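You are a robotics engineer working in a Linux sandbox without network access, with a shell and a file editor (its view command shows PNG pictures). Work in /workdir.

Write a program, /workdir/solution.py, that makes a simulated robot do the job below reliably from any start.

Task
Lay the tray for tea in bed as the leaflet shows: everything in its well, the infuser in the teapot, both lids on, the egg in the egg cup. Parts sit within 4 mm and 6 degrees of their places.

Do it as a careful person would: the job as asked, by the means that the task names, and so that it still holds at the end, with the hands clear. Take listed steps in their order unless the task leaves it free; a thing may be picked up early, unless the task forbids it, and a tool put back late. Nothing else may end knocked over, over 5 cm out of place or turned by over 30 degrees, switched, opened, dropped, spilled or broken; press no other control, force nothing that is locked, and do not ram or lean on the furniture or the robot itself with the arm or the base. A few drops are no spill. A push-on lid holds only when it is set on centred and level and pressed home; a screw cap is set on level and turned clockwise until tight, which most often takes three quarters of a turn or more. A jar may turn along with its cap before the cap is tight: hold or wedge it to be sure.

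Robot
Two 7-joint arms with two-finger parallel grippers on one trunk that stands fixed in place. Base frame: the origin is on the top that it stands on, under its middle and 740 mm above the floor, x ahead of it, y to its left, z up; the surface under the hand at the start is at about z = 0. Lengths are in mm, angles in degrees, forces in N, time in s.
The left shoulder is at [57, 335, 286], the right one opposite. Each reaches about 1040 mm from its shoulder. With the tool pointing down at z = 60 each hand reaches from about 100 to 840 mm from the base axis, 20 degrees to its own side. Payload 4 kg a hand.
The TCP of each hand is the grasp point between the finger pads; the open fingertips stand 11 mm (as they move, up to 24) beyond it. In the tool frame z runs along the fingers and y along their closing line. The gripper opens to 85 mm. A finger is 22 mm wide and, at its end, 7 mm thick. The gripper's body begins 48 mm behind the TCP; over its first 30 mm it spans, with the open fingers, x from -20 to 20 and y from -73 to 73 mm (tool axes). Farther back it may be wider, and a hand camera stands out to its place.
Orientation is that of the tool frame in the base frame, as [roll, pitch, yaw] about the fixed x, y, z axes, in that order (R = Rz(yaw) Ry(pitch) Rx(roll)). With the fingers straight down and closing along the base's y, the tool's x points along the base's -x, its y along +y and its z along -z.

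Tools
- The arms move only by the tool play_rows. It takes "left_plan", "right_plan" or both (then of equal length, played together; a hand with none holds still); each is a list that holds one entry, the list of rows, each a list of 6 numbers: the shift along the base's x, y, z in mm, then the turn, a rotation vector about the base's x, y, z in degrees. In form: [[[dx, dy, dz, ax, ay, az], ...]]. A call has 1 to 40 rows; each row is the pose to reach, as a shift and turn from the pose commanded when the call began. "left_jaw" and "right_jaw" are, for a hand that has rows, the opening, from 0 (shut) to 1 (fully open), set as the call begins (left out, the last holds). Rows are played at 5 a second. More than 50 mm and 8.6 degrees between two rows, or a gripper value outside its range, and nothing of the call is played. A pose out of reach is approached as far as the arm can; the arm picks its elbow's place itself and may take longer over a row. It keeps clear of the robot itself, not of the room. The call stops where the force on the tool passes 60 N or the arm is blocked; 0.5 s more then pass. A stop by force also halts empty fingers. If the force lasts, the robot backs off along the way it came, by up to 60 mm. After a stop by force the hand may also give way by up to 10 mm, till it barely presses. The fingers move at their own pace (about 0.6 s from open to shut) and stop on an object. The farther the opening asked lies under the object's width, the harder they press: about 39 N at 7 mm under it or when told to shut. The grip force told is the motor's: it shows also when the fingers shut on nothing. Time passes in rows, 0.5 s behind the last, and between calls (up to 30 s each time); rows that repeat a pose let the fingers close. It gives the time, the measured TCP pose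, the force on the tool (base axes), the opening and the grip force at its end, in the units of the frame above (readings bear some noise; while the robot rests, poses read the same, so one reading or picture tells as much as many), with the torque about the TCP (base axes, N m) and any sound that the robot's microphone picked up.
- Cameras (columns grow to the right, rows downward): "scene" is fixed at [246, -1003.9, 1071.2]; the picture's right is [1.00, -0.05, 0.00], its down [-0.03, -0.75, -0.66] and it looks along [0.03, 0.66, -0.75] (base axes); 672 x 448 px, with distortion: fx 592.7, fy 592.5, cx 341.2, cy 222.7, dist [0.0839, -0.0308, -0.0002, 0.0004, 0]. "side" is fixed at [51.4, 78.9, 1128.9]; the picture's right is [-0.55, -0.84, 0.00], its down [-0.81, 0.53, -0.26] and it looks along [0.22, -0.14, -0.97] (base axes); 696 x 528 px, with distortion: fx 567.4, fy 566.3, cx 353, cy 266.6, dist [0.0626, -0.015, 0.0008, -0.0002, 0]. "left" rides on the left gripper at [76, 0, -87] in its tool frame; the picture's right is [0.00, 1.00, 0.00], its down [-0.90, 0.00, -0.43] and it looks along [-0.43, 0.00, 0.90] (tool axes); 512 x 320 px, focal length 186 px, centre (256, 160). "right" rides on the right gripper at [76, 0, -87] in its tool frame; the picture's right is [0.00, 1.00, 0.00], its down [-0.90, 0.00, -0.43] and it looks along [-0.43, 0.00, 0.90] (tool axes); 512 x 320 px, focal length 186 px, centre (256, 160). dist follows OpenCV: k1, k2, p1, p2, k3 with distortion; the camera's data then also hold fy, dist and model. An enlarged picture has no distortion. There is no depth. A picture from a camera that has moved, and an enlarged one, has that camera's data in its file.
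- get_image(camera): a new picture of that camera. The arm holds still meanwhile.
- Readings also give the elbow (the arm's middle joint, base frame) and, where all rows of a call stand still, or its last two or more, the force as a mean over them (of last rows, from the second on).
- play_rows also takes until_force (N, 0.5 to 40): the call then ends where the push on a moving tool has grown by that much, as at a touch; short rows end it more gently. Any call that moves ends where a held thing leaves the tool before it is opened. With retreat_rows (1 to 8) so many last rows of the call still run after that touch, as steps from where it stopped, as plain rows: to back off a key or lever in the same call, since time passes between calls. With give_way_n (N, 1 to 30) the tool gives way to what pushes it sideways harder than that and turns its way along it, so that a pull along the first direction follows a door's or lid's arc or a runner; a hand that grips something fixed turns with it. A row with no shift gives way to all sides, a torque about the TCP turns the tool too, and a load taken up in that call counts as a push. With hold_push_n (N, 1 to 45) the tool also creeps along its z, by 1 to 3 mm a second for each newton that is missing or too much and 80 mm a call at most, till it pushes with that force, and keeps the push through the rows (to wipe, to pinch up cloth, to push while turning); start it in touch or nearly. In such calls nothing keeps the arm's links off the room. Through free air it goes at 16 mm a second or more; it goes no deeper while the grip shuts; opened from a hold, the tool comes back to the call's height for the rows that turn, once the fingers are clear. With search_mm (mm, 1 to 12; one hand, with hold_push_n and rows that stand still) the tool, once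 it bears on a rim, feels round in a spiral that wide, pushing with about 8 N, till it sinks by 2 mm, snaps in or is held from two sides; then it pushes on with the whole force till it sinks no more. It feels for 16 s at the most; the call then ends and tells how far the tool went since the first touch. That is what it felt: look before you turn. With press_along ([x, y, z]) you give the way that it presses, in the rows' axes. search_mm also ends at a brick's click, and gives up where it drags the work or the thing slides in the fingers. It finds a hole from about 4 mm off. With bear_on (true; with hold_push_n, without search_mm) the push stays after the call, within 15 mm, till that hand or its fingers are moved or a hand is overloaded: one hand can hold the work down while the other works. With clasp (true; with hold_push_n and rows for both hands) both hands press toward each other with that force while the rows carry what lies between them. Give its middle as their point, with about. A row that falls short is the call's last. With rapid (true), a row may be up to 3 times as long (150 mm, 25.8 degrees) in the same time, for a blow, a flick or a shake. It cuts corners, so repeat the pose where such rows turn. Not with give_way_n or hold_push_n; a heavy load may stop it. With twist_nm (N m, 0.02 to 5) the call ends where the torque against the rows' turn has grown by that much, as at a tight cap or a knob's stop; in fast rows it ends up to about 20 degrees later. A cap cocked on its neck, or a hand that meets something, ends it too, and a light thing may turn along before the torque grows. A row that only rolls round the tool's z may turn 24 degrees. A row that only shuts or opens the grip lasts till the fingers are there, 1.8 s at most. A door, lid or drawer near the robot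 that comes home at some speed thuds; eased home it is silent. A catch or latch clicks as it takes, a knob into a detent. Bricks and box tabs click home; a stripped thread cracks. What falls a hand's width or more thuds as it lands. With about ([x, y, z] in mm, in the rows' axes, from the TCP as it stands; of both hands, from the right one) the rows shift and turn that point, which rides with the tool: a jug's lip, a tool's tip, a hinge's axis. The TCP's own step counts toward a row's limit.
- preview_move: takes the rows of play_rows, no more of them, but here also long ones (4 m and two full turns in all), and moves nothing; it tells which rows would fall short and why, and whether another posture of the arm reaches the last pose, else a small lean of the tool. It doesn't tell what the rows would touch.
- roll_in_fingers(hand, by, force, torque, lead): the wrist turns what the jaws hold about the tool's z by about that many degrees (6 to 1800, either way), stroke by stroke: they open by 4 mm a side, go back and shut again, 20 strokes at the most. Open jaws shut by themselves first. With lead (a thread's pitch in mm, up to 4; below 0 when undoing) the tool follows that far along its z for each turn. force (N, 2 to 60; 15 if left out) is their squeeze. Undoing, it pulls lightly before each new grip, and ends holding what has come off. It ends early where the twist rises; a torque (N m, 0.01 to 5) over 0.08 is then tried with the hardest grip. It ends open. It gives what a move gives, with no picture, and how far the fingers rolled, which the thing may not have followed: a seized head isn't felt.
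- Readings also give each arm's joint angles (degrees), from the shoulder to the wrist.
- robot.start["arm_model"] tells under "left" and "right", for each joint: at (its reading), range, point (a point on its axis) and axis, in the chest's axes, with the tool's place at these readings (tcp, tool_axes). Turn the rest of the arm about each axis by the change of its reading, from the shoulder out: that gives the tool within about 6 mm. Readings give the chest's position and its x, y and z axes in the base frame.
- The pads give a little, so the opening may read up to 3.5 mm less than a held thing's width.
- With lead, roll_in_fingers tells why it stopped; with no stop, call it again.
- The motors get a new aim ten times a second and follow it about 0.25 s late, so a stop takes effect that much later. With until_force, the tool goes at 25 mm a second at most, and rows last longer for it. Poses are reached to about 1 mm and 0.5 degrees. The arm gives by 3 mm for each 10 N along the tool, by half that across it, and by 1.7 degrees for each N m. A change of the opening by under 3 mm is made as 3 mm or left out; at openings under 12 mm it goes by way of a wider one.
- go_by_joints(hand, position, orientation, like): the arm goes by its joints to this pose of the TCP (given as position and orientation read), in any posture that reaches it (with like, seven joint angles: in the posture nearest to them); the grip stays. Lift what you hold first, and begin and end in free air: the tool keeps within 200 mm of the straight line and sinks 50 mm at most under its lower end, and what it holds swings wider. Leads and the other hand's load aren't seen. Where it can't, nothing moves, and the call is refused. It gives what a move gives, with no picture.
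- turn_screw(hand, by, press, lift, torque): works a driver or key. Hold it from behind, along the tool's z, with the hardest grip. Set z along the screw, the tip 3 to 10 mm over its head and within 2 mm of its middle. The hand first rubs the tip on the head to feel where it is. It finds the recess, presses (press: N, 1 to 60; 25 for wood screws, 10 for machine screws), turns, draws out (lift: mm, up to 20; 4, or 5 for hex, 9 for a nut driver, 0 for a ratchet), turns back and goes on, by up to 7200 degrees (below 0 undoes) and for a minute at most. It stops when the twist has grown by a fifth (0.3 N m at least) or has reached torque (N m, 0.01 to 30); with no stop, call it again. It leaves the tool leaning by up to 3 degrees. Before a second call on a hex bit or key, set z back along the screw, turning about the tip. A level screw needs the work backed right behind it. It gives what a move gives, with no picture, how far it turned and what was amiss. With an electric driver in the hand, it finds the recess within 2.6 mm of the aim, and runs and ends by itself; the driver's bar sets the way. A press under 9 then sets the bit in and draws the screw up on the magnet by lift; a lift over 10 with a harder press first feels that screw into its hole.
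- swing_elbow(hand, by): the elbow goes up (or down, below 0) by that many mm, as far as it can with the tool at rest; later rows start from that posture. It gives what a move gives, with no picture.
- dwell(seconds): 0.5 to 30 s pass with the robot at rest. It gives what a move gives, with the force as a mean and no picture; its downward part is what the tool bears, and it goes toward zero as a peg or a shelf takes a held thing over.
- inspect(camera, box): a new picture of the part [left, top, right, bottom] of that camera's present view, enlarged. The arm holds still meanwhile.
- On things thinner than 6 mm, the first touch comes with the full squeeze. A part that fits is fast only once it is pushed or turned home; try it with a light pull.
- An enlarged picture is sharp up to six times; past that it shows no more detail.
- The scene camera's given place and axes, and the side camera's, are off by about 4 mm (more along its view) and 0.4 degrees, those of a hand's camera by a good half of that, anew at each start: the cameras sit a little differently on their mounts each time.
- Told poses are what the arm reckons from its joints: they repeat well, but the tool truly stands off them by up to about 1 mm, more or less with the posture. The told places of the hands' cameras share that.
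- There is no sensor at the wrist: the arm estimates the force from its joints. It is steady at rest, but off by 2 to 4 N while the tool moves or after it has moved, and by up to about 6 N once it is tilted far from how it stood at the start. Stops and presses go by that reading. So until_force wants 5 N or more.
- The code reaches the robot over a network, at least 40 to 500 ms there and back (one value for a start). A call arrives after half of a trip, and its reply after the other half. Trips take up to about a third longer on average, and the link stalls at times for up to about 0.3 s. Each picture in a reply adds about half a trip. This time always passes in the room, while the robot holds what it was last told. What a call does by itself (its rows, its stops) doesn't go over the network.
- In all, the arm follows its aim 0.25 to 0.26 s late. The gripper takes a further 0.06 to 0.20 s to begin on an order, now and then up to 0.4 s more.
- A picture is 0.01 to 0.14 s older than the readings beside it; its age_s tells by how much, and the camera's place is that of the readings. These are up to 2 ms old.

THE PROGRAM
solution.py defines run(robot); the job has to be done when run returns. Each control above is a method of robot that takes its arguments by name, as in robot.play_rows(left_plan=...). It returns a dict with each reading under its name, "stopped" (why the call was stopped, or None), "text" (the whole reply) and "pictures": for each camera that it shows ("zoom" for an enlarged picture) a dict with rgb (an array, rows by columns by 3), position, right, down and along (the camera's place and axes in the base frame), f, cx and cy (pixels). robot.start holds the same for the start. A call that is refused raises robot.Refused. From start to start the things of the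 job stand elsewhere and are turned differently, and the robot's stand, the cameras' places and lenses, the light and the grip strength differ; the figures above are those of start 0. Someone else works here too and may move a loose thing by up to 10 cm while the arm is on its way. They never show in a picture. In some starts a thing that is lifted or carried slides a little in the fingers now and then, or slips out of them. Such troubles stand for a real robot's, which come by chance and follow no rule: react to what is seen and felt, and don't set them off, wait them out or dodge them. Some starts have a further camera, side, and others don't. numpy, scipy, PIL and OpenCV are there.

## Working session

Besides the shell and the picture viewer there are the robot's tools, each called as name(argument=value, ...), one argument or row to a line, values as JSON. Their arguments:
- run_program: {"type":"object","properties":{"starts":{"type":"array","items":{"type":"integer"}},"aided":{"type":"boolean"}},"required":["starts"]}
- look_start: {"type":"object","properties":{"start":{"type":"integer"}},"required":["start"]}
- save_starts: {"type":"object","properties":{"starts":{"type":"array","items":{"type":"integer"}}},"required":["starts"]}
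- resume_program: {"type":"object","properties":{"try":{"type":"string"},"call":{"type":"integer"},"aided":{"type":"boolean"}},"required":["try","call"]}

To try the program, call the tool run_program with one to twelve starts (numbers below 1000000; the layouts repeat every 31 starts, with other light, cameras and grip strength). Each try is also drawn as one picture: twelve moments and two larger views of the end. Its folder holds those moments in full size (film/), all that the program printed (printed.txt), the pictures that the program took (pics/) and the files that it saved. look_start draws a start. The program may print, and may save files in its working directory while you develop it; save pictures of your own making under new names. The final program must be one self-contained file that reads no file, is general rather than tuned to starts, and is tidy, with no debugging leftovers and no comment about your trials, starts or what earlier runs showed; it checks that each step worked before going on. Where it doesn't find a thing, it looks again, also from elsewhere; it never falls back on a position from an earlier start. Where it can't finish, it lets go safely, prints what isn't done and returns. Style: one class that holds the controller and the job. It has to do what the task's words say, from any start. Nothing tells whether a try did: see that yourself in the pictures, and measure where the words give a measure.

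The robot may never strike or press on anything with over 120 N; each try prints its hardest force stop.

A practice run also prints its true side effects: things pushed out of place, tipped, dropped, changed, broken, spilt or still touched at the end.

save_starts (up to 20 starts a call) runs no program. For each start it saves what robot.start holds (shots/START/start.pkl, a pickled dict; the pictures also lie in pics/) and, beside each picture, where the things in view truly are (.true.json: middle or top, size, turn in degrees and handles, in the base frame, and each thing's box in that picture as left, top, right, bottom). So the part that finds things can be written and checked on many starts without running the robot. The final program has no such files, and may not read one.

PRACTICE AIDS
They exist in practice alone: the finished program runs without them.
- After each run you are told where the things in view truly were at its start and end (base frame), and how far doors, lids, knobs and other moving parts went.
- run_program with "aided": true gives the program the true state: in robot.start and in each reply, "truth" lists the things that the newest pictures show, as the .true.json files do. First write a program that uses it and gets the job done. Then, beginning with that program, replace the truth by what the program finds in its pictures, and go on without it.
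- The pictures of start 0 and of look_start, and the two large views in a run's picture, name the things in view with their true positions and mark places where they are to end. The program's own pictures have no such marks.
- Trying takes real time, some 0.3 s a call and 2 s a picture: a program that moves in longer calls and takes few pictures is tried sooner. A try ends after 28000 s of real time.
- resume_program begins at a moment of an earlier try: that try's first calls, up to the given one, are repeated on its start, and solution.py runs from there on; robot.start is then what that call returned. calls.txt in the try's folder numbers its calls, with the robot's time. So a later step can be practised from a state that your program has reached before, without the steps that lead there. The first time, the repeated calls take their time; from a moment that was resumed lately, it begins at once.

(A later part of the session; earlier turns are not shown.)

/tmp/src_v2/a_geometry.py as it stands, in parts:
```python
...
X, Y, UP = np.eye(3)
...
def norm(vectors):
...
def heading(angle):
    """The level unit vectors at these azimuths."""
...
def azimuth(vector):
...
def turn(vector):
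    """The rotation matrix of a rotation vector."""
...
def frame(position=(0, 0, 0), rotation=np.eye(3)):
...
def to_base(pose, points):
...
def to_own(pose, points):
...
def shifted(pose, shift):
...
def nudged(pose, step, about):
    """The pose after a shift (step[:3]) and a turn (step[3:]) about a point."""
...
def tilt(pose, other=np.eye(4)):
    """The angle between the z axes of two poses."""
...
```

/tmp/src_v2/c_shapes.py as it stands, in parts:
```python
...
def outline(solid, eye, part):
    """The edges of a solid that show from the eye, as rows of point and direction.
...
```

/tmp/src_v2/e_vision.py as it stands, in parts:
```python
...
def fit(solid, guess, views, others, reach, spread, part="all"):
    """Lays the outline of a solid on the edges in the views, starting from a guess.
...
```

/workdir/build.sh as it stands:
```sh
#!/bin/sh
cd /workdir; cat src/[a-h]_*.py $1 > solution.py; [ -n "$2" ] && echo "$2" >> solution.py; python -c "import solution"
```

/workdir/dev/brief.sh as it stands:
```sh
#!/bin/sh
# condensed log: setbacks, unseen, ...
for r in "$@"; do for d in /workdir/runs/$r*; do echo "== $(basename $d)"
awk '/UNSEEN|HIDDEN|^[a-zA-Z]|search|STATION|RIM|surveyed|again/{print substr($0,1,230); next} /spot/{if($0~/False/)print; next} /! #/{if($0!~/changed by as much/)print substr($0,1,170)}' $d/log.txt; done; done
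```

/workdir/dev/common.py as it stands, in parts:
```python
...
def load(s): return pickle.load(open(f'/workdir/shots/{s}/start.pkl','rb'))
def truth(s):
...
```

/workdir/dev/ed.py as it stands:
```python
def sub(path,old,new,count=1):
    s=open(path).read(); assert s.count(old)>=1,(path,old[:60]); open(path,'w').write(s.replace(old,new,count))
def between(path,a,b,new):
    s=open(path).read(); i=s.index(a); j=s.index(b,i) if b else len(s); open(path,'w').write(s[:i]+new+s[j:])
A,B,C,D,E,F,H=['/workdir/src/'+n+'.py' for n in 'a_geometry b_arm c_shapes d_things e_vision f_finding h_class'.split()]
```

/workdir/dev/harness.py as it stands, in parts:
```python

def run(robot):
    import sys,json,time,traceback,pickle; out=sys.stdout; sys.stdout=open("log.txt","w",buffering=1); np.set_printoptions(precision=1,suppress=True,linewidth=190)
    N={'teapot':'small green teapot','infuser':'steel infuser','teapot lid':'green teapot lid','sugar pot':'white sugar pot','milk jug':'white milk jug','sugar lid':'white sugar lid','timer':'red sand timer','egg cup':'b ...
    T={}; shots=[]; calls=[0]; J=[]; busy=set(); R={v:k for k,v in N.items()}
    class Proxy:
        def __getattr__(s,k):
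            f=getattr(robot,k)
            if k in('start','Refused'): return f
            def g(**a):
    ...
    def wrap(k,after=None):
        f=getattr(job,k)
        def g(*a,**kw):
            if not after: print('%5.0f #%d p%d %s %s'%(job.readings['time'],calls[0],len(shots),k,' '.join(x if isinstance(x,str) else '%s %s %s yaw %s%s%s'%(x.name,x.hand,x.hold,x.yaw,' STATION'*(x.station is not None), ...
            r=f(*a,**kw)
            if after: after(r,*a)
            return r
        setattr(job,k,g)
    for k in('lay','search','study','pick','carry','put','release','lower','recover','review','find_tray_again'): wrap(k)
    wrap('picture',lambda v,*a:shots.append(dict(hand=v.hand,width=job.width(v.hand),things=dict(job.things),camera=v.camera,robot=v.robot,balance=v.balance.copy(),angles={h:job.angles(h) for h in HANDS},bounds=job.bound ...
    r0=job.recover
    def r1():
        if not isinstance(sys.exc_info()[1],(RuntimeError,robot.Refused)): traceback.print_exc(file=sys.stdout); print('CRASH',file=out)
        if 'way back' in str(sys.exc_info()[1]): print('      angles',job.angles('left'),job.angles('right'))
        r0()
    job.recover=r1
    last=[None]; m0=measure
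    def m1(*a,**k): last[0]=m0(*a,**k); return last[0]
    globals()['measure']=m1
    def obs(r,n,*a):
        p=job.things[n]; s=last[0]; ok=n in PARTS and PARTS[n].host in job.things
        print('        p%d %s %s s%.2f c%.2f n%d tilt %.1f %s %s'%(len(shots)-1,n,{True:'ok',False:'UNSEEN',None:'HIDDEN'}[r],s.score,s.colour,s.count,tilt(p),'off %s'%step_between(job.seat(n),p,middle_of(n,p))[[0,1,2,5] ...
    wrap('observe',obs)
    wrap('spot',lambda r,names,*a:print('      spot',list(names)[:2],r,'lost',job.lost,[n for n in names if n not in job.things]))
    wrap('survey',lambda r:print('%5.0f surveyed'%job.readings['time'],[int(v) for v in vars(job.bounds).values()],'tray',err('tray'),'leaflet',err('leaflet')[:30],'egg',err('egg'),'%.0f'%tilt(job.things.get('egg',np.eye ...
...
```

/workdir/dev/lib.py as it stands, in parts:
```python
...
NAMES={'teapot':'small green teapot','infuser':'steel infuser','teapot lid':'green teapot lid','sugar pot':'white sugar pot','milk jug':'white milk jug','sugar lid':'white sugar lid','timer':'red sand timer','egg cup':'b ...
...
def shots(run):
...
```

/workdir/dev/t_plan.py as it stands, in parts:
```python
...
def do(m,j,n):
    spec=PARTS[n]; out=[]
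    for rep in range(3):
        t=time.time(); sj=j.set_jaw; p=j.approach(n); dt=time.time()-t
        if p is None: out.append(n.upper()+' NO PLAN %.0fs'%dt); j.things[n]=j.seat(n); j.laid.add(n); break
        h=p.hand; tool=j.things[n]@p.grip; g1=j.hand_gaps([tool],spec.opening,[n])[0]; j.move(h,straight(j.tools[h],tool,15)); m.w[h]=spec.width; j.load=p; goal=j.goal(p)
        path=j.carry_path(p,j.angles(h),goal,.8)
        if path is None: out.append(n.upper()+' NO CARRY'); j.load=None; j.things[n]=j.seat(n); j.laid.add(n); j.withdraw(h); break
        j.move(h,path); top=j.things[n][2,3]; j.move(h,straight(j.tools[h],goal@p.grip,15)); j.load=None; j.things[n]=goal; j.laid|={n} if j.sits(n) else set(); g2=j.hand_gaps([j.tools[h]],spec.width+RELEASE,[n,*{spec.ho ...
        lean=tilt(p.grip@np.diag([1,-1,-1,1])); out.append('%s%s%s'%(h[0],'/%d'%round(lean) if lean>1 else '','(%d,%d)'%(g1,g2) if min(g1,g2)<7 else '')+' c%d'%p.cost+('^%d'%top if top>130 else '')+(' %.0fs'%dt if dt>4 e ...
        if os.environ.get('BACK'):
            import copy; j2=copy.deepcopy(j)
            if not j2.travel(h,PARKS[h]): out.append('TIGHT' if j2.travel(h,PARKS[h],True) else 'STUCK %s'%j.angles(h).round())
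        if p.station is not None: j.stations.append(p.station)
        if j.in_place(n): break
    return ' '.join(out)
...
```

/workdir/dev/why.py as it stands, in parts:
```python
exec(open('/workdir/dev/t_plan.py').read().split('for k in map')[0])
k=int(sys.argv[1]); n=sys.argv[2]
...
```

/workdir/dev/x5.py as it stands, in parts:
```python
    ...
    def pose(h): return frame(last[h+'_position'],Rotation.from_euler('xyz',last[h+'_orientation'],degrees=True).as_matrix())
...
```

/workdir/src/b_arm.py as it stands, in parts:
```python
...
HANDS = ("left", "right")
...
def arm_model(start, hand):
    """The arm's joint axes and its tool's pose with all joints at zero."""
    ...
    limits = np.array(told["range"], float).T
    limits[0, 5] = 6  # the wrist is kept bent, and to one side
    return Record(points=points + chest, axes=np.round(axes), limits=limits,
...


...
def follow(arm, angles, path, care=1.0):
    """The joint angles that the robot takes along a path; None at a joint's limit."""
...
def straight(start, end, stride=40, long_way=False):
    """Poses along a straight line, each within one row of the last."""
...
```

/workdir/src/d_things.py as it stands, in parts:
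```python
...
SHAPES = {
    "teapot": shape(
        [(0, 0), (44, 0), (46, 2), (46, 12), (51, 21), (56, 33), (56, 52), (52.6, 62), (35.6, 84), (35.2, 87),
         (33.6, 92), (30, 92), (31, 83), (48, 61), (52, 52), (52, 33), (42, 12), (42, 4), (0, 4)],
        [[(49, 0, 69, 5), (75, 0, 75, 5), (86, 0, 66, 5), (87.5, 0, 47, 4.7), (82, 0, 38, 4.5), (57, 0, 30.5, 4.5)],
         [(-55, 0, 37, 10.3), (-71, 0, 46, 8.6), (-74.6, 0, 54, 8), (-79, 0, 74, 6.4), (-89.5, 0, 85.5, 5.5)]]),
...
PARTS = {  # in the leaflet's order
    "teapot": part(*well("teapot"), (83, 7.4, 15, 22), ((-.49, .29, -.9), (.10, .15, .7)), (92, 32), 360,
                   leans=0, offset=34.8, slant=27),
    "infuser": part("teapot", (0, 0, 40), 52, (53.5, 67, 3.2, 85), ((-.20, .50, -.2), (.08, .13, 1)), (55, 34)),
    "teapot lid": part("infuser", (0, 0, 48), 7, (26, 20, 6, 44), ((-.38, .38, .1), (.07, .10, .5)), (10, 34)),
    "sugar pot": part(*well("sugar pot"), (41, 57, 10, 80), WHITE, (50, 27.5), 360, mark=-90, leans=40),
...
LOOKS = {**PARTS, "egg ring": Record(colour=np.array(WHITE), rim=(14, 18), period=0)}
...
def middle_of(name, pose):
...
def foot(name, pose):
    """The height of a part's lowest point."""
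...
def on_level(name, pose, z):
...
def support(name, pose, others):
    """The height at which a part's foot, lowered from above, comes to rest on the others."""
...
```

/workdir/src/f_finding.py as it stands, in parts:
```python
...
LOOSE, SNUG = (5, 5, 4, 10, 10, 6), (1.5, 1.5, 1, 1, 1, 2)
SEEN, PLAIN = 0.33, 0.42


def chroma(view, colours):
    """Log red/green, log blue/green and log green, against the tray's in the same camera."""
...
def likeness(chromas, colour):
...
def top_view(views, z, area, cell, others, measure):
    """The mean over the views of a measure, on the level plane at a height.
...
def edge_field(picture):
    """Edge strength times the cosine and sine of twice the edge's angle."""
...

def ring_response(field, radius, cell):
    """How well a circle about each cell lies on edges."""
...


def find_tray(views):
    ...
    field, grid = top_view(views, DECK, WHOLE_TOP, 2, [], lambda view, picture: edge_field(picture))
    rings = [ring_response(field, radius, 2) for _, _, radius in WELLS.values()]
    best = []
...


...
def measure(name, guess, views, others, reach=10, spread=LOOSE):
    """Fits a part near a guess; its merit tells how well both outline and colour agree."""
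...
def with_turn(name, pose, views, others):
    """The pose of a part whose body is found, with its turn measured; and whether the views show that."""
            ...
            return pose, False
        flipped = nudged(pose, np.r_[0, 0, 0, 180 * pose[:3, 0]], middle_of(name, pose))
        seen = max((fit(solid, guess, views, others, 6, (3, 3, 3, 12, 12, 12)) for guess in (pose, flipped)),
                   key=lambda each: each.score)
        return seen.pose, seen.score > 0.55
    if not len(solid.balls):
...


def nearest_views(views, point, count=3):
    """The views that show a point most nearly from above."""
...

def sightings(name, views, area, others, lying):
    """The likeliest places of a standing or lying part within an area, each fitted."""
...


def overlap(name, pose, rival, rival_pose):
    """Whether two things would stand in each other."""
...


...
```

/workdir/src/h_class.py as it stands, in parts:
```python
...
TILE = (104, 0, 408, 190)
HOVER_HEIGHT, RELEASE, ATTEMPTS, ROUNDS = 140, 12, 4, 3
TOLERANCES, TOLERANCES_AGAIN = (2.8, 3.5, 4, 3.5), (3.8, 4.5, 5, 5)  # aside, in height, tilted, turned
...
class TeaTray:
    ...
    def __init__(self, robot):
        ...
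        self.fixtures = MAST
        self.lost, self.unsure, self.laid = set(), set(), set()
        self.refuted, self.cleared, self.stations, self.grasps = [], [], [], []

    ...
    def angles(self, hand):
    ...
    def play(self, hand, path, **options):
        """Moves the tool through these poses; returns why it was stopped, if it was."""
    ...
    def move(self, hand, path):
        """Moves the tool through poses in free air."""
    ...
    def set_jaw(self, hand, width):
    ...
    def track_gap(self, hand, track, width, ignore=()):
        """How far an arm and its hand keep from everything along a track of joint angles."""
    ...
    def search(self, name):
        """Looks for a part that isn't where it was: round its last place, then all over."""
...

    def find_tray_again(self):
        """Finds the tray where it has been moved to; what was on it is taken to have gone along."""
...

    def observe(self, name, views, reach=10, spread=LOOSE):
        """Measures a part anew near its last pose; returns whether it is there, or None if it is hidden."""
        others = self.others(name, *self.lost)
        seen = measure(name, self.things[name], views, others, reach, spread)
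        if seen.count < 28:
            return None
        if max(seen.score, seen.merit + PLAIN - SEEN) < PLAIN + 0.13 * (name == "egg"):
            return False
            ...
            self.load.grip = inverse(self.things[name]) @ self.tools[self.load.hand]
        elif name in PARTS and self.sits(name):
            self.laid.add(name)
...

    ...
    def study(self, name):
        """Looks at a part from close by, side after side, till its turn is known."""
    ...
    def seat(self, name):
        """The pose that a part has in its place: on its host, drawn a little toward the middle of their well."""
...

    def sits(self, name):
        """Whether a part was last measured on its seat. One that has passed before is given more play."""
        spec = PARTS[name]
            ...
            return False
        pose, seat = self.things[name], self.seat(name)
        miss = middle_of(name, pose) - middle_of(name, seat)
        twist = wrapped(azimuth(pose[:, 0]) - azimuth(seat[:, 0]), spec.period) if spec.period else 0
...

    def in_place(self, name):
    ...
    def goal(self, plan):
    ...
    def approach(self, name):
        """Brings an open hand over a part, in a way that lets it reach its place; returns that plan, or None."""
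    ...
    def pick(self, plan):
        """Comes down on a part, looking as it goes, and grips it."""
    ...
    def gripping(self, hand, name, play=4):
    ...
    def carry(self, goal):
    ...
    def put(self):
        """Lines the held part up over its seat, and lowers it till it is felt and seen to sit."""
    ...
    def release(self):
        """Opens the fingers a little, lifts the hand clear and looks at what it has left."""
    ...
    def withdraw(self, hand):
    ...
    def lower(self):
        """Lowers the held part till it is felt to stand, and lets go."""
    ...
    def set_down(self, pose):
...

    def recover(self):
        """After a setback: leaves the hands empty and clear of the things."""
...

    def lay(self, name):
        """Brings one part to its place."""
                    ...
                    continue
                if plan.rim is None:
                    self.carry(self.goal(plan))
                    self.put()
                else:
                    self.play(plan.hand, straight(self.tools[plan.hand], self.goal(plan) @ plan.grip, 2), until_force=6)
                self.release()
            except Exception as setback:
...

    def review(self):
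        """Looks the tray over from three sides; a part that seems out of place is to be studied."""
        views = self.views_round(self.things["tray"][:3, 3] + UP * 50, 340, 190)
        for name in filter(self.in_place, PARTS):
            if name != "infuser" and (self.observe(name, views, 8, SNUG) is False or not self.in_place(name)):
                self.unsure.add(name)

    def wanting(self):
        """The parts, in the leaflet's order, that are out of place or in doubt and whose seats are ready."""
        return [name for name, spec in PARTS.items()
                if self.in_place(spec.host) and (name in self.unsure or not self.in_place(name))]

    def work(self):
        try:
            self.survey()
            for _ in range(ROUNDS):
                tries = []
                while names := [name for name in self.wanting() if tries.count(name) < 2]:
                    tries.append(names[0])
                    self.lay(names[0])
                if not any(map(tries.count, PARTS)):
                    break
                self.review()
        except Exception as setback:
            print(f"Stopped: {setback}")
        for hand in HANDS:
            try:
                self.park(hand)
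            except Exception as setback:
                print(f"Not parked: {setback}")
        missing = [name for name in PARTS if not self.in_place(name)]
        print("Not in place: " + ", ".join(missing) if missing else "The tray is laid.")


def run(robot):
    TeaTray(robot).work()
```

```bash
cd /workdir && sed -n '/ 622 #286/,$p' runs/024_start13/log.txt | grep -v "recover\|changed by as" | grep -v "teapot\|jug\|timer\| cup ok s0.[78]" | cut -c1-130 | sed 's/ yaw -*0.0 ttilt/ T/' | head -64; echo ...; grep "sugar pot" runs/024_start13/log.txt | tail -12 | cut -c1-130
```

```text
  622 #286 p115 pick egg left (0, -105, 0) yaw 0 STATION
        p116 egg ok s0.68 c0.58 n73 tilt 100.5 [321.6 242.3  30.9] ERR [ 1.7 -0.1 -1. ] T 98 
egg: there is less room than planned
  622 #288 p117 lay egg
  642 #292 p117 pick egg right (0, -55, 0) yaw 120
        p118 egg ok s0.65 c0.67 n61 tilt 104.7 [319.1 241.1  33.4] ERR [-0.4 -1.  -0.5] T 98 
        p119 egg ok s0.66 c0.69 n59 tilt 110.2 [318.2 240.2  36.9] ERR [-0.8 -1.4  0.6] T 98 
        p120 egg ok s0.70 c0.61 n62 tilt 114.6 [317.2 239.9  38.4] ERR [-1.  -1.3  0.1] T 98 
        p121 egg ok s0.70 c0.60 n60 tilt 120.9 [316.  238.8  40.9] ERR [-1.2 -1.6  0.1] T 98 
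      jaw right 35 42.1 18.3 lean 66
  658 #303 p122 carry 
  665 #304 p122 put 
        p123 egg ok s0.82 c0.19 n44 tilt 5.8 off [ -9.8   7.2 131.5 119.8] ERR [-1.9  0.9 -0. ] T 23 
        p123 egg cup ok s0.59 c0.75 n99 tilt 0.6 off [ 1.3  1.   0.8 74.7] ERR [ 0.6 -3.3 -0.5] T 0 
        p125 egg ok s0.82 c0.09 n43 tilt 1.6 off [ -0.5   1.5  31.1 119.9] ERR [-1.3  0.7  1.1] T 29 
        p125 egg cup ok s0.51 c0.39 n179 tilt 1.4 off [ 1.4  0.5 -0.2 74.6] ERR [ 0.5 -3.  -1.4] T 0 
        p126 egg ok s0.81 c0.07 n31 tilt 2.0 off [  0.3  -0.9  13.9 120.2] ERR [-1.3  0.6  0.9] T 31 
  674 #311 p127 release 
        p127 egg UNSEEN s0.43 c0.32 n47 tilt 2.0 off [  0.3  -0.9  13.9 120.2] ERR [-3.3 -1.4 14.9] T 30 ?
  678 #314 p128 search egg
  695 #322 p131 study egg
        p131 egg ok s0.63 c0.55 n40 tilt 27.4 off [ -1.8   0.3  -0.3 117.5] ERR [-1.   0.7  0.6] T 30 ?
        p132 egg ok s0.67 c0.55 n84 tilt 31.4 off [ -2.    1.8  -0.7 116.6] ERR [-0.2  0.3 -0.5] T 30 
  710 #328 p133 pick egg right (105, 0, 0) yaw 0 RIM
        p134 egg ok s0.81 c0.50 n45 tilt 27.9 off [ -1.6  -0.5   0.7 117.4] ERR [-1.4  0.8  1.9] T 30 
        p135 egg ok s0.80 c0.51 n44 tilt 27.6 off [ -1.8  -0.5   0.6 117.5] ERR [-1.2  1.   1.8] T 30 
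        p136 egg ok s0.67 c0.26 n40 tilt 40.8 off [ -2.   -0.2  -0.2 114.3] ERR [-1.5  1.4  1.1] T 30 
      jaw right 35 40.2 11.7 lean 0
  723 #337 p137 release 
        p137 egg ok s0.81 c0.49 n46 tilt 24.3 off [ -0.6   0.5   1.1 117.8] ERR [-1.9  1.3  0.9] T 26 ?
  727 #340 p138 study egg
        p138 egg ok s0.65 c0.51 n42 tilt 26.0 off [  0.6   0.4  -0.2 117.5] ERR [-3.   0.5 -0. ] T 26 ?
        p139 egg ok s0.54 c0.51 n69 tilt 42.6 off [  0.1   1.3  -0.6 112.7] ERR [-3.   0.6 -0.7] T 26 
  744 #346 p140 pick egg right (150, 0, 0) yaw 0 STATION RIM
        p141 egg ok s0.77 c0.54 n50 tilt 24.0 off [  0.9   0.3   1.2 117.8] ERR [-2.8  0.   1.3] T 26 
        p142 egg ok s0.76 c0.57 n53 tilt 23.8 off [  0.8   0.4   1.1 117.9] ERR [-2.6  0.   1.1] T 26 
        p143 egg ok s0.71 c0.54 n49 tilt 25.4 off [  1.    0.6   0.4 117.5] ERR [-2.8  0.   0.4] T 26 
      jaw right 35 41.3 13.9 lean 0
  756 #354 p144 carry 
  761 #355 p144 lower 
  768 #356 p144 release 
        p144 egg ok s0.65 c0.73 n72 tilt 44.3 [319.1 125.    9.5] ERR [ 1.7 -0.   1.8] T 98 ?
  771 #359 p145 study egg
        p145 egg ok s0.47 c0.81 n58 tilt 61.0 [326.3 131.1  14. ] ERR [5.4 1.1 0.1] T 98 ?
        p146 egg ok s0.54 c0.72 n149 tilt 95.4 [326.1 129.3  29.5] ERR [ 1.6 -0.1 -0. ] T 98 
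  814 #371 p147 pick egg right (0, -55, 0) yaw 270
        p148 egg ok s0.68 c0.80 n62 tilt 101.9 [323.8 128.7  32. ] ERR [-0.3 -0.4 -0.6] T 98 
egg: there is less room than planned
  814 #373 p149 lay cup
  832 #377 p149 pick cup left (90, 0, 40.2) yaw 0
        p150 cup ok s0.67 c0.58 n272 tilt 0.2 [391.  213.9   8.7] ERR [ 0.9 -0.7  0.6] yaw -0.4 ttilt 0 
        p151 cup ok s0.65 c0.61 n252 tilt 0.4 [391.1 214.    8.7] ERR [ 1.  -0.7  0.6] yaw -0.3 ttilt 0 
        p152 cup ok s0.63 c0.60 n227 tilt 0.4 [391.1 213.6   8.5] ERR [ 1.  -1.1  0.4] yaw -0.2 ttilt 0 
      jaw left 0 5.9 23.1 lean 0
  844 #385 p153 carry 
  849 #386 p153 put 
        p154 cup ok s0.64 c0.65 n194 tilt 0.6 off [  1.    0.  114.3  -1.3] ERR [ 1.2 -0.2  0.8] yaw 0.6 ttilt 1 
        p156 cup ok s0.67 c0.69 n194 tilt 0.3 off [-0.1 -0.3 13.7 -0.3] ERR [ 1.5 -0.6  0.4] yaw -0.3 ttilt 0 
        p157 cup ok s0.61 c0.67 n171 tilt 0.2 off [ 0.  -0.9  1.6 -0. ] ERR [ 2.3 -0.2  0.8] yaw 0.1 ttilt 0 
  858 #393 p158 release 
        p158 cup ok s0.68 c0.60 n249 tilt 0.1 off [-0.3 -0.8  1.5  0.3] ERR [2.  0.1 0.8] yaw -0.6 ttilt 0 
  862 #396 p159 review 
        p161 sugar pot ok s0.66 c0.18 n166 tilt 1.2 off [-1.8 -0.7  3.8 -0.4] ERR [-0.1 -0.8  3.1] yaw 0.7 ttilt 0 
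        p161 sugar lid ok s0.45 c0.85 n245 tilt 0.2 off [-1.8 -0.5 -3.4 14.5] ERR [-0.9 -0.5 -0.8] T 0 
...
        p54 sugar pot ok s0.59 c0.56 n150 tilt 0.4 off [-1.1 -1.  48.5 -0.1] ERR [-0.4  1.3 -0.8] yaw 0.8 ttilt 1 
        p56 sugar pot ok s0.64 c0.49 n152 tilt 1.7 off [ 1.   0.6 14.1 -0.1] ERR [ 0.2  1.6 -0.1] yaw 0.8 ttilt 0 
        p57 sugar pot ok s0.60 c0.44 n120 tilt 1.1 off [-0.4  0.1  1.6  0.2] ERR [-0.4  1.1  0.2] yaw 0.2 ttilt 1 
        p58 sugar pot ok s0.69 c0.54 n170 tilt 0.2 off [-0.3  0.2  0.3  0.2] ERR [-0.3  1.2 -0. ] yaw 1.2 ttilt 0 ?
  291 #134 p59 study sugar pot
        p59 sugar pot ok s0.71 c0.73 n168 tilt 0.1 off [-2.8 -1.1  1.1 -0.3] ERR [-2.8 -0.1  0.8] yaw 0.7 ttilt 0 
        p75 sugar pot ok s0.69 c0.57 n138 tilt 0.0 off [-0.1  0.4  0.8 -0.2] ERR [-0.3 -1.1  0.9] yaw 0.7 ttilt 0 
        p161 sugar pot ok s0.66 c0.18 n166 tilt 1.2 off [-1.8 -0.7  3.8 -0.4] ERR [-0.1 -0.8  3.1] yaw 0.7 ttilt 0 
        p208 sugar pot ok s0.59 c0.17 n329 tilt 1.4 off [-0.6  0.2  4.4 -0. ] ERR [-0.3 -0.7  4. ] yaw 0.8 ttilt 0 
        p213 sugar pot ok s0.51 c0.16 n383 tilt 1.6 off [-0.5  0.4  4.6 -0. ] ERR [-0.2 -0.5  4.2] yaw 0.8 ttilt 0 
Not in place: sugar pot, sugar lid, egg
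TRUE teapot 0.0/0/0, infuser 2.1/0/0, teapot lid 2.1/-0/0, sugar pot 0.0/-1/0, milk jug 1.0/1/0, sugar lid 0.5/0/0, timer 1.0/2/0,
```

```bash
cd /workdir && cat > /tmp/e.py <<'E'
exec(open('/workdir/dev/ed.py').read())
between(F,'def ring_response','def find_tray','''def response(field, lines, cell):
    """How well an outline (rows of point and direction), laid about each cell, lies on edges."""
    half = int(np.abs(lines[:, :2]).max() / cell) + 4
    span = np.arange(-half, half + 1) * cell
    away = norm(np.stack(np.meshgrid(span, span, indexing="ij"), axis=-1)[:, :, None] - lines[:, :2])
    band = np.exp(-0.5 * (away.min(axis=2) / 1.8) ** 2)
    angle = 2 * np.arctan2(lines[:, 3], -lines[:, 4])[away.argmin(axis=2)]
    return sum(cv2.filter2D(field[..., index], -1, np.float32(band * wave(angle) / band.sum()))
               for index, wave in enumerate((np.cos, np.sin)))


def ring(radius):
    outward = heading(np.arange(0, 360, 2))
    return np.c_[radius * outward, np.cross(UP, outward)]


''')
sub(F,'ring_response(field, radius, 2)','response(field, ring(radius), 2)')
between(F,'def sightings','def overlap','''def on_its_side(name, side):
    """A part lying with its middle at the origin and its top toward an azimuth."""
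    slope = EGG_LIES_AT if name == "egg" else 90
    return frame(rotation=turn(heading(side + 90) * slope)) @ frame(-SHAPES[name].middle)


def sightings(name, views, area, others, lying):
    """The likeliest places of a standing or lying part within an area, each fitted."""
    height, radius = LOOKS[name].rim
    if lying:
        poses = [on_its_side(name, side) for side in range(0, 360, 15)]
        lines = [outline(SHAPES[name], to_own(pose, 2000 * UP), "body") for pose in poses]
        lines = [np.c_[to_base(pose, each[:, :3]), each[:, 3:] @ pose[:3, :3].T] for pose, each in zip(poses, lines)]
        height = -foot(name, poses[0])
    else:
        poses, lines = [frame(-UP * height)], [ring(radius)]
    maps, grid = top_view(views, height + 4, area, 2, others, lambda view, picture: np.dstack(
        [edge_field(picture), likeness(chroma(view, picture), LOOKS[name].colour)]))
    colour = cv2.blur(maps[..., 2], (int(0.7 * radius),) * 2)
    responses = np.array([response(maps, each, 2) for each in lines])
    score = (responses.max(axis=0) + 0.1) * (0.1 + np.minimum(colour, 0.6))
    peaks = np.argwhere((score == maximum_filter(score, 9)) & (score > 0.03))
    found = []
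    for peak in sorted(map(tuple, peaks), key=lambda peak: -score[peak])[:5]:
        near, best = nearest_views(views, grid[peak]), responses[:, peak[0], peak[1]].argmax()
        guesses = [shifted(poses[index], grid[peak]) for index in {best, (best + len(poses) // 2) % len(poses)}]
        rise = support(name, guesses[0], others) - 4
        if near and 6 < rise < 25:
            ray = near[0].camera[:3, 3] - grid[peak]
            guesses += [shifted(guess, ray * rise / ray[2]) for guess in guesses]
        reach, spread = (12, (6, 6, 4, 8, 8, 12)) if lying else (10, LOOSE)
        found += [measure(name, guess, near, others, reach, spread) for guess in guesses]
    return found


''')
sub(F,'SEEN, PLAIN = 0.33, 0.42','SEEN, PLAIN = 0.33, 0.42\nEGG_LIES_AT = 98')
between(F,'''        flipped = nudged(pose, np.r_[0, 0, 0, 180''','''        return seen.pose, seen.score > 0.55''','''        middle = middle_of(name, pose)
        guesses = [pose, nudged(pose, np.r_[0, 0, 0, 180 * pose[:3, 0]], middle)]
        if abs(tilt(pose) - 90) < 40:
            guesses = [shifted(on_its_side(name, azimuth(guess[:, 2])), middle) for guess in guesses]
        seen = max((fit(solid, guess, views, others, 6, (3, 3, 3, 8, 8, 12)) for guess in guesses),
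                   key=lambda each: each.score)
''')
E
python /tmp/e.py; cat > /tmp/p.py <<'E'
exec(open('/workdir/dev/lib.py').read())
def test(run,idx,name,around=None):
    get,N=shots(run); V=[get(i) for i in idx]; v=V[-1]; c=np.array(get(min(idx[-1]+1,N-1)).truth[NAMES[name]]['centre'])
    known={n:p for n,p in get(min(idx[-1]+1,N-1)).things.items() if n!=name}; others=[(SHAPES[n],p) for n,p in known.items()]
    area=(-65,-615,735,585) if around is None else np.r_[c[:2]-190,c[:2]+190]
    for ly in (False,True):
        t=time.time(); S=sorted(sightings(name,V,area,others,ly),key=lambda s:-s.merit)[:4]
        print(run,idx[0],name,'lying' if ly else 'stand','%.1fs'%(time.time()-t),' | '.join('d%.0f s%.2f c%.2f m%.2f t%.0f a%.0f'%(norm(middle_of(name,s.pose)-c),s.score,s.colour,s.merit,tilt(s.pose),azimuth(s.pose[:,2])) for s in S))
test('024_start20',[67,68,69],'milk jug',1); test('024_start20',[93,94,95],'milk jug',1); test('024_start20',list(range(70,93)),'milk jug')
for r in ('024_start20','024_start6','024_start11','024_start13','024_start23','016_start4','016_start25'): test(r,list(range(14)),'egg')
E
python /tmp/p.py
```

```text
024_start20 67 milk jug stand 0.5s d241 s0.26 c0.61 m0.26 t5 a-42 | d190 s0.20 c0.64 m0.20 t8 a-172 | d129 s0.18 c0.56 m0.18 t6 a137 | d194 s0.17 c0.68 m0.17 t9 a160
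024_start20 67 milk jug lying 1.4s d9 s0.59 c0.81 m0.59 t88 a97 | d9 s0.48 c0.77 m0.48 t90 a-83 | d142 s0.30 c0.81 m0.30 t93 a-168 | d54 s0.27 c0.72 m0.27 t93 a-167
024_start20 93 milk jug stand 0.5s d233 s0.25 c0.61 m0.25 t8 a-53 | d210 s0.23 c0.45 m0.21 t4 a123 | d11 s0.21 c0.82 m0.21 t13 a-80 | d210 s0.21 c0.42 m0.18 t2 a-127
024_start20 93 milk jug lying 1.4s d8 s0.54 c0.83 m0.54 t88 a97 | d9 s0.40 c0.77 m0.40 t84 a-86 | d256 s0.34 c0.49 m0.33 t96 a1 | d59 s0.28 c0.73 m0.28 t75 a-77
024_start20 70 milk jug stand 1.8s d314 s0.33 c0.80 m0.33 t4 a115 | d859 s0.24 c0.73 m0.24 t15 a-98 | d300 s0.24 c0.64 m0.24 t7 a116 | d265 s0.21 c0.68 m0.21 t8 a177
024_start20 70 milk jug lying 3.2s d8 s0.58 c0.84 m0.58 t88 a97 | d9 s0.46 c0.84 m0.46 t87 a-84 | d988 s0.35 c0.54 m0.35 t94 a89 | d991 s0.34 c0.59 m0.34 t104 a-100
024_start20 0 egg stand 1.3s d13 s0.46 c0.00 m0.09 t19 a32 | d555 s0.44 c0.00 m0.09 t28 a-36 | d440 s0.43 c0.00 m0.09 t3 a160 | d104 s0.37 c0.00 m0.07 t10 a-122
024_start20 0 egg lying 2.1s d3 s0.81 c0.00 m0.16 t100 a54 | d207 s0.62 c0.00 m0.12 t102 a-143 | d207 s0.58 c0.00 m0.12 t110 a30 | d4 s0.56 c0.00 m0.11 t97 a-137
024_start6 0 egg stand 1.2s d6 s0.64 c0.00 m0.13 t29 a74 | d420 s0.64 c0.00 m0.13 t7 a176 | d86 s0.46 c0.00 m0.09 t14 a112 | d586 s0.36 c0.00 m0.07 t16 a-168
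024_start6 0 egg lying 2.2s d2 s0.87 c0.00 m0.17 t87 a95 | d4 s0.61 c0.00 m0.12 t101 a-86 | d88 s0.41 c0.00 m0.08 t98 a174 | d419 s0.40 c0.00 m0.08 t97 a166
024_start11 0 egg stand 1.3s d6 s0.58 c0.00 m0.12 t19 a12 | d465 s0.45 c0.00 m0.09 t7 a-150 | d195 s0.42 c0.00 m0.08 t6 a-21 | d527 s0.40 c0.00 m0.08 t15 a-117
024_start11 0 egg lying 2.0s d3 s0.87 c0.00 m0.17 t99 a80 | d159 s0.65 c0.00 m0.13 t87 a-97 | d2 s0.62 c0.00 m0.12 t89 a-102 | d143 s0.44 c0.00 m0.09 t99 a-133
024_start13 0 egg stand 1.4s d301 s0.53 c0.00 m0.11 t3 a51 | d445 s0.48 c0.00 m0.10 t4 a-9 | d8 s0.44 c0.00 m0.09 t17 a-33 | d148 s0.35 c0.00 m0.07 t7 a-53
024_start13 0 egg lying 2.4s d6 s0.76 c0.00 m0.15 t99 a96 | d5 s0.63 c0.00 m0.13 t81 a-83 | d531 s0.41 c0.00 m0.08 t109 a-129 | d532 s0.39 c0.00 m0.08 t87 a46
024_start23 0 egg stand 1.4s d410 s0.57 c0.00 m0.11 t8 a23 | d12 s0.54 c0.00 m0.11 t13 a-101 | d96 s0.40 c0.00 m0.08 t2 a62 | d181 s0.39 c0.00 m0.08 t18 a-17
024_start23 0 egg lying 2.3s d3 s0.89 c0.00 m0.18 t93 a-2 | d3 s0.67 c0.00 m0.13 t110 a171 | d412 s0.47 c0.00 m0.09 t96 a-174 | d511 s0.45 c0.00 m0.09 t115 a-73
016_start4 0 egg stand 1.3s d9 s0.55 c0.00 m0.11 t19 a-128 | d127 s0.39 c0.00 m0.08 t5 a127 | d552 s0.37 c0.00 m0.07 t17 a113 | d451 s0.35 c0.00 m0.07 t13 a-135
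016_start4 0 egg lying 2.2s d8 s0.83 c0.00 m0.17 t99 a-8 | d6 s0.58 c0.00 m0.12 t106 a163 | d550 s0.42 c0.00 m0.08 t91 a85 | d617 s0.40 c0.00 m0.08 t94 a-123
016_start25 0 egg stand 1.3s d12 s0.72 c0.00 m0.14 t14 a102 | d444 s0.55 c0.00 m0.11 t17 a-94 | d137 s0.44 c0.00 m0.09 t15 a-110 | d538 s0.39 c0.00 m0.08 t19 a105
016_start25 0 egg lying 2.2s d4 s0.88 c0.00 m0.18 t100 a113 | d7 s0.69 c0.00 m0.14 t87 a-67 | d602 s0.44 c0.00 m0.09 t98 a-94 | d130 s0.40 c0.00 m0.08 t97 a106
```

```bash
cd /workdir && cat > /tmp/e.py <<'E'
exec(open('/workdir/dev/ed.py').read())
sub(B,'limits[0, 5] = 6  # the wrist is kept bent, and to one side','limits[0, [3, 5]] = 20, 6  # elbow and wrist are kept bent')
sub(H,'''                if plan.rim is None:
                    self.carry(self.goal(plan))
                    self.put()
                else:
                    self.play(plan.hand, straight(self.tools[plan.hand], self.goal(plan) @ plan.grip, 2), until_force=6)
''','''                self.carry(self.goal(plan))
                self.put()
''')
sub(H,'''        others = self.others(name, *self.lost)
        seen = measure(name, self.things[name], views, others, reach, spread)
''','''        others = self.others(name, *self.lost)
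        if name == "egg":  # how it leans shows only from two sides, and is left to with_turn
            spread = np.r_[spread[:3], .3, .3, 4]
        seen = measure(name, self.things[name], views, others, reach, spread)
''')
sub(H,'elif name in PARTS and self.sits(name):','elif name in PARTS and self.sits(name, self.things[name]):')
sub(H,'''    def sits(self, name):
        """Whether a part was last measured on its seat. One that has passed before is given more play."""''','''    def sits(self, name, pose):
        """Whether a part at a pose is on its seat. One that has passed before is given more play."""''')
sub(H,'''        pose, seat = self.things[name], self.seat(name)
        miss =''','''        seat = self.seat(name)
        miss =''')
between(H,'''        for name in filter(self.in_place, PARTS):
            if name != "infuser"''','    def wanting','''        for name in filter(self.in_place, PARTS):
            others = self.others(name, *self.lost)
            seen = measure(name, self.things[name], views, others, 8, SNUG)
            if name != "infuser" and seen.count >= 28 and not (
                    seen.score > PLAIN and self.sits(name, with_turn(name, seen.pose, views, others)[0])):
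                self.unsure.add(name)

''')
between(H,'    def recover(self):','    def lay(self','''    def attempt(self, step, *arguments):
        """Takes a step; tells what went wrong, if anything did, and returns whether nothing did."""
        try:
            step(*arguments)
        except Exception as setback:
            print(f"{step.__name__}({', '.join(map(str, arguments))}): {setback}")
            return False
        return True

    def give_back(self, on_the_spot):
        """Sets the held part down where it came from, or where it is."""
        name, hand = self.load.name, self.load.hand
        self.set_jaw(hand, PARTS[name].squeeze)
        if not self.gripping(hand, name, 0.5 * PARTS[name].width):
            self.lost.add(name)
            self.load = None
        elif on_the_spot:
            self.lower()
        else:
            self.set_down(self.load.home)

    def recover(self):
        """After a setback: leaves the hands empty and clear of the things."""
        for on_the_spot in (False, False, True):
            if self.load:
                self.attempt(self.give_back, on_the_spot)
        for hand in set(HANDS) - self.parked:
            if self.tools[hand][2, 3] < HOVER_HEIGHT - 5:
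                self.attempt(self.withdraw, hand)

''')
between(H,'    def lay(self','    def review(self','''    def locate(self, name):
        """Makes sure of where a part is."""
        if "tray" in self.lost:
            self.find_tray_again()
        if (name not in self.things or name in self.lost) and not self.search(name):
            self.given_up.add(name)
            raise RuntimeError("it wasn't found")
        if name in self.unsure:
            self.study(name)

    def lay(self, name):
        """Takes a part one step toward its place, unless it proves to be there."""
        self.locate(name)
        if self.in_place(name) or not self.in_place(PARTS[name].host):
            return
        if (plan := self.approach(name)) is None:
            self.unsure.add(name)
            self.given_up.add(name)
            raise RuntimeError("no grasp takes it to its place")
        self.pick(plan)
        if plan.station is not None:
            self.stations.append(plan.station)
            self.set_down(plan.station)
            return
        self.carry(self.goal(plan))
        self.put()
        self.release()

''')
between(H,'    def wanting(self):','def run(robot)','''    def wanting(self):
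        """The parts, in the leaflet's order, that are out of place or in doubt and whose seats are ready."""
        return [name for name, spec in PARTS.items() if name not in self.given_up
                and self.in_place(spec.host) and (name in self.unsure or not self.in_place(name))]

    def lay_all(self):
        """One round: lays every part that wants it, giving a part up after too many steps."""
        steps = []
        while names := self.wanting():
            steps.append(names[0])
            if not self.attempt(self.lay, names[0]):
                self.recover()
            if steps.count(names[0]) == STEPS:
                self.given_up.add(names[0])

    def work(self):
        if self.attempt(self.survey):
            for _ in range(ROUNDS):
                self.lay_all()
                self.attempt(self.review)
                self.given_up.clear()
                if not self.wanting():
                    break
        for hand in HANDS:
            self.attempt(self.park, hand)
        missing = [name for name in PARTS if name in self.unsure or not self.in_place(name)]
        print("Not done, or not seen to be: " + ", ".join(missing) if missing else "The tray is laid.")


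''')
sub(H,'HOVER_HEIGHT, RELEASE, ATTEMPTS, ROUNDS = 140, 12, 4, 3','HOVER_HEIGHT, RELEASE, STEPS, ROUNDS = 140, 12, 12, 3')
sub(H,'self.lost, self.unsure, self.laid = set(), set(), set()','self.lost, self.unsure, self.laid, self.given_up = set(), set(), set(), set()')
t='/workdir/dev/harness.py'
between(t,"    r0=job.recover","    last=[None];","""    def attempt(step,*a):
        try: step(*a)
        except Exception as e:
            print('%s%s: %s'%(getattr(step,'__name__',''),a,e))
            if not isinstance(e,(RuntimeError,robot.Refused)): traceback.print_exc(file=sys.stdout); print('CRASH',file=out)
            if 'way back' in str(e): print('      angles',job.angles('left'),job.angles('right'))
            return False
        return True
    job.attempt=attempt
    if 'TIP' in globals():
        c0=job.carry
        def c1(goal):
            n,h=job.load.name,job.load.hand
            if n in TIP:
                ang=TIP.pop(n); job.move(h,straight(job.tools[h],shifted(job.tools[h],UP*25),20)); P=job.things[n]; Tl=job.tools[h]
                for sg in (1,-1,.7,-.7):
                    Q=nudged(P,np.r_[0,0,0,Tl[:3,1]*ang*sg],middle_of(n,P)); Q=on_level(n,Q,14); path=straight(Tl,Q@job.load.grip,10); tr=follow(job.arms[h],job.angles(h),path)
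                    if tr and job.track_gap(h,tr,50,[n])>5: break
                job.move(h,path); job.set_jaw(h,85); job.load=None; job.things[n]=P; job.lost.add(n); job.withdraw(h); raise RuntimeError('TIPPED')
            c0(goal)
        job.carry=c1
""")
sub(t,"        setattr(job,k,g)","        g.__name__=k; setattr(job,k,g)")
sub('/workdir/dev/t_plan.py','j.sits(n)','j.sits(n,goal)')
E
python /tmp/e.py; ./build.sh dev/harness.py "TIP={'infuser':50,'milk jug':50,'timer':45,'sugar pot':60,'egg cup':60}"
```

```text
(no output)
```

run_program(
  starts=[2,7],
  aided=true,
)

```text
start 2: the program ran to its end; ended at 730 s after 408 calls; force stops 0; side effects: none; picture: runs/025_start2/film.png
truly, at the start (base frame, mm): bamboo bed tray middle [313.0, -15.0, 18.0], turned -90.0 degrees; small green teapot middle [389.0, -277.0, 54.0], turned 12.0 degrees; yellow cup middle [391.0, 335.0, 42.0], turned -95.0 degrees; white milk jug middle [500.0, -439.0, 34.0], turned -6.0 degrees; white sugar pot middle [228.0, -282.0, 33.0], turned -75.0 degrees; blue egg cup middle [318.0, 230.0, 31.0], turned 180.0 degrees; red sand timer middle [274.0, 337.0, 47.0], turned -61.0 degrees; steel infuser middle [232.0, -378.0, 36.0], turned -43.0 degrees; green teapot lid middle [202.0, -504.0, 16.0], turned -14.0 degrees; white sugar lid middle [152.0, 415.0, 16.0], turned -20.0 degrees; boiled egg middle [287.0, 425.0, 27.0], turned -107.0 degrees; tea tray leaflet middle [610.0, -20.0, 133.0], turned -92.0 degrees; white egg board middle [318.0, 290.0, 10.0], turned -90.0 degrees; white china board middle [347.0, -320.0, 4.0], turned 12.0 degrees; succulent middle [670.0, 515.0, 53.0], turned -160.0 degrees
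truly, at the end (base frame, mm): bamboo bed tray middle [313.0, -15.0, 18.0], turned -90.0 degrees; small green teapot middle [358.0, 47.0, 52.0], turned -89.0 degrees; yellow cup middle [276.0, -103.0, 40.0], turned -90.0 degrees; white milk jug middle [388.0, -83.0, 40.0], turned -90.0 degrees; white sugar pot middle [375.0, -151.0, 31.0], turned -90.0 degrees; blue egg cup middle [247.0, 14.0, 29.0], turned 121.0 degrees; red sand timer middle [233.0, 190.0, 23.0], turned 72.0 degrees; steel infuser middle [357.0, 45.0, 74.0], turned 59.0 degrees; green teapot lid middle [358.0, 46.0, 110.0], turned 91.0 degrees; white sugar lid middle [375.0, -150.0, 65.0], turned -171.0 degrees; boiled egg middle [246.0, 15.0, 53.0], turned 177.0 degrees; white egg board middle [318.0, 290.0, 10.0], turned -90.0 degrees; white china board middle [347.0, -320.0, 4.0], turned 12.0 degrees
['timer']

start 7: the program ran to its end; ended at 917 s after 398 calls; force stops 1, the hardest at 60 N; side effects: none; picture: runs/025_start7/film.png
truly, at the start (base frame, mm): bamboo bed tray middle [313.0, -115.0, 18.0], turned -90.0 degrees; small green teapot middle [388.0, -377.0, 54.0], turned 12.0 degrees; yellow cup middle [397.0, 184.0, 42.0], turned 179.0 degrees; white milk jug middle [522.0, -583.0, 34.0], turned 159.0 degrees; white sugar pot middle [346.0, -579.0, 25.0], turned 143.0 degrees; blue egg cup middle [530.0, 214.0, 23.0], turned -34.0 degrees; red sand timer middle [297.0, 222.0, 47.0], turned 10.0 degrees; steel infuser middle [205.0, -373.0, 36.0], turned -162.0 degrees; green teapot lid middle [211.0, -520.0, 24.0], turned -137.0 degrees; white sugar lid middle [395.0, 334.0, 16.0], turned 178.0 degrees; boiled egg middle [126.0, 157.0, 27.0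], turned 40.0 degrees; tea tray leaflet middle [584.0, -75.0, 133.0], turned -85.0 degrees; white egg board middle [318.0, 190.0, 10.0], turned -90.0 degrees; white china board middle [347.0, -420.0, 4.0], turned 12.0 degrees; enamel mug middle [595.0, -802.0, 145.0], turned 180.0 degrees
truly, at the end (base frame, mm): bamboo bed tray middle [313.0, -115.0, 18.0], turned -90.0 degrees; small green teapot middle [359.0, -52.0, 52.0], turned -90.0 degrees; yellow cup middle [275.0, -203.0, 40.0], turned -90.0 degrees; white milk jug middle [388.0, -183.0, 40.0], turned -90.0 degrees; white sugar pot middle [376.0, -251.0, 31.0], turned -89.0 degrees; blue egg cup middle [247.0, -85.0, 29.0], turned -83.0 degrees; red sand timer middle [287.0, 467.0, 16.0], turned -86.0 degrees; steel infuser middle [167.0, -368.0, 34.0], turned -165.0 degrees; green teapot lid middle [211.0, -520.0, 24.0], turned -137.0 degrees; white sugar lid middle [375.0, -251.0, 65.0], turned 121.0 degrees; boiled egg middle [248.0, -85.0, 53.0], turned 10.0 degrees; white china board middle [347.0, -420.0, 4.0], turned 12.0 degrees; white egg board middle [318.0, 190.0, 10.0], turned -90.0 degrees
['infuser', 'teapot lid', 'timer']
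```

```bash
cd /workdir; dev/brief.sh 025 | uniq -c | cut -c5-220 | head -150
```

```text
  1 == 025_start2
  1    70 surveyed [736, 584, -616] tray ERR [-0.9  0.6 -0.1] yaw 0.0 ttilt 0 leaflet ERR [-0.9  0.5 -0.1] yaw -0.2  egg ERR [-0.6  0.2  1.9] yaw -0.0 ttilt 0 2 [670.0, 515.0, 53.0]
  1 lay('infuser',): TIPPED
  1   143 #70 p28 search infuser
  1 lay('sugar pot',): the left arm fell short
  2 give_back(False,): there is no clear way to carry it
  1 lay('milk jug',): TIPPED
  1   349 #192 p75 search milk jug
  1 lay('timer',): TIPPED
  1   452 #260 p103 search timer
  1 lay('timer',): no grasp takes it to its place
  1 lay('egg cup',): TIPPED
  1   509 #286 p111 search egg cup
  2 lay('timer',): no grasp takes it to its place
  1 Not done, or not seen to be: timer
  1 end 730.1 cpu 101
  1 TRUE teapot 1.0/1/0, infuser 2.9/-0/0, teapot lid 1.5/-0/0, sugar pot 1.0/0/0, milk jug 0.0/0/0, sugar lid 0.5/0/0, timer 93.7/42/92 BAD, egg cup 1.1/-0/0, egg 1.0/-0/1, cup 0.5/0/0
  1 == 025_start7
  1    74 surveyed [736, 488, -712] tray ERR [-0.3  0.2 -0.1] yaw 0.1 ttilt 0 leaflet ERR [0.  1.9 0.1] yaw 0.3 ttil egg ERR [-0.   0.5  0.4] yaw -0.0 ttilt 0 0 [670.0, 415.0, 53.0]
  1 lay('infuser',): TIPPED
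  1   149 #69 p28 search infuser
  1 lay('infuser',): no grasp takes it to its place
  1       ! #94 stopped in row 6 (right hand): the force on the tool passed its limit at 60 N (the reading 
  1 lay('sugar pot',): the right arm was stopped: stopped in row 6 (right hand): the force on the tool passed its limit at 60 N (the readings are from after the stop); the commanded pose is now the measured one
  2 give_back(False,): there is no clear way to carry it
  1       ! #100 stopped in row 2 (right hand): the arm was blocked; the commanded pose is now the measured 
  1 give_back(True,): the right arm was stopped: stopped in row 2 (right hand): the arm was blocked; the commanded pose is now the measured one
  1         p37 sugar pot UNSEEN s0.14 c0.42 n202 tilt 32.1 [ 337.1 -568.2   14.5] ERR [ 21.6 -13.2  10.7] yaw 7.0 ttilt 0 ?
  1 lay('sugar pot',): the sugar pot isn't where it was
  1   235 #105 p38 search sugar pot
  1 lay('milk jug',): TIPPED
  1   304 #149 p56 search milk jug
  1       ! #187 MOVED sugar lid [395.0, 334.0, 16.0] -> [366.0, 381.0, 16.0] tilt 0
  1         p72 sugar lid UNSEEN s0.13 c0.00 n150 tilt 0.5 [395.3 334.5   0.6] ERR [ 29.4 -46.5   0.1] yaw -0.0 ttilt 0 
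  1 lay('sugar lid',): the sugar lid isn't where it was
  1   367 #189 p73 search sugar lid
  1 lay('timer',): TIPPED
  1   428 #229 p90 search timer
  1       spot ['timer'] False lost {'timer'} []
  1 lay('timer',): no grasp takes it to its place
  1 lay('egg cup',): the left arm fell short
  1   560 #273 p107 search egg cup
  1 lay('infuser',): no grasp takes it to its place
  1 lay('timer',): no grasp takes it to its place
  1 lay('infuser',): no grasp takes it to its place
  1 lay('timer',): no grasp takes it to its place
  1 Not done, or not seen to be: infuser, teapot lid, timer
  1 end 916.8 cpu 379
  1 TRUE teapot 1.0/0/0, infuser 371.0/0/17 BAD, teapot lid 497.3/0/0 BAD, sugar pot 1.4/1/0, milk jug 0.0/0/0, sugar lid 1.1/-0/0, timer 469.6/4/90 BAD, egg cup 0.5/-0/0, egg 1.0/0/0, cup 0.5/0/0
```

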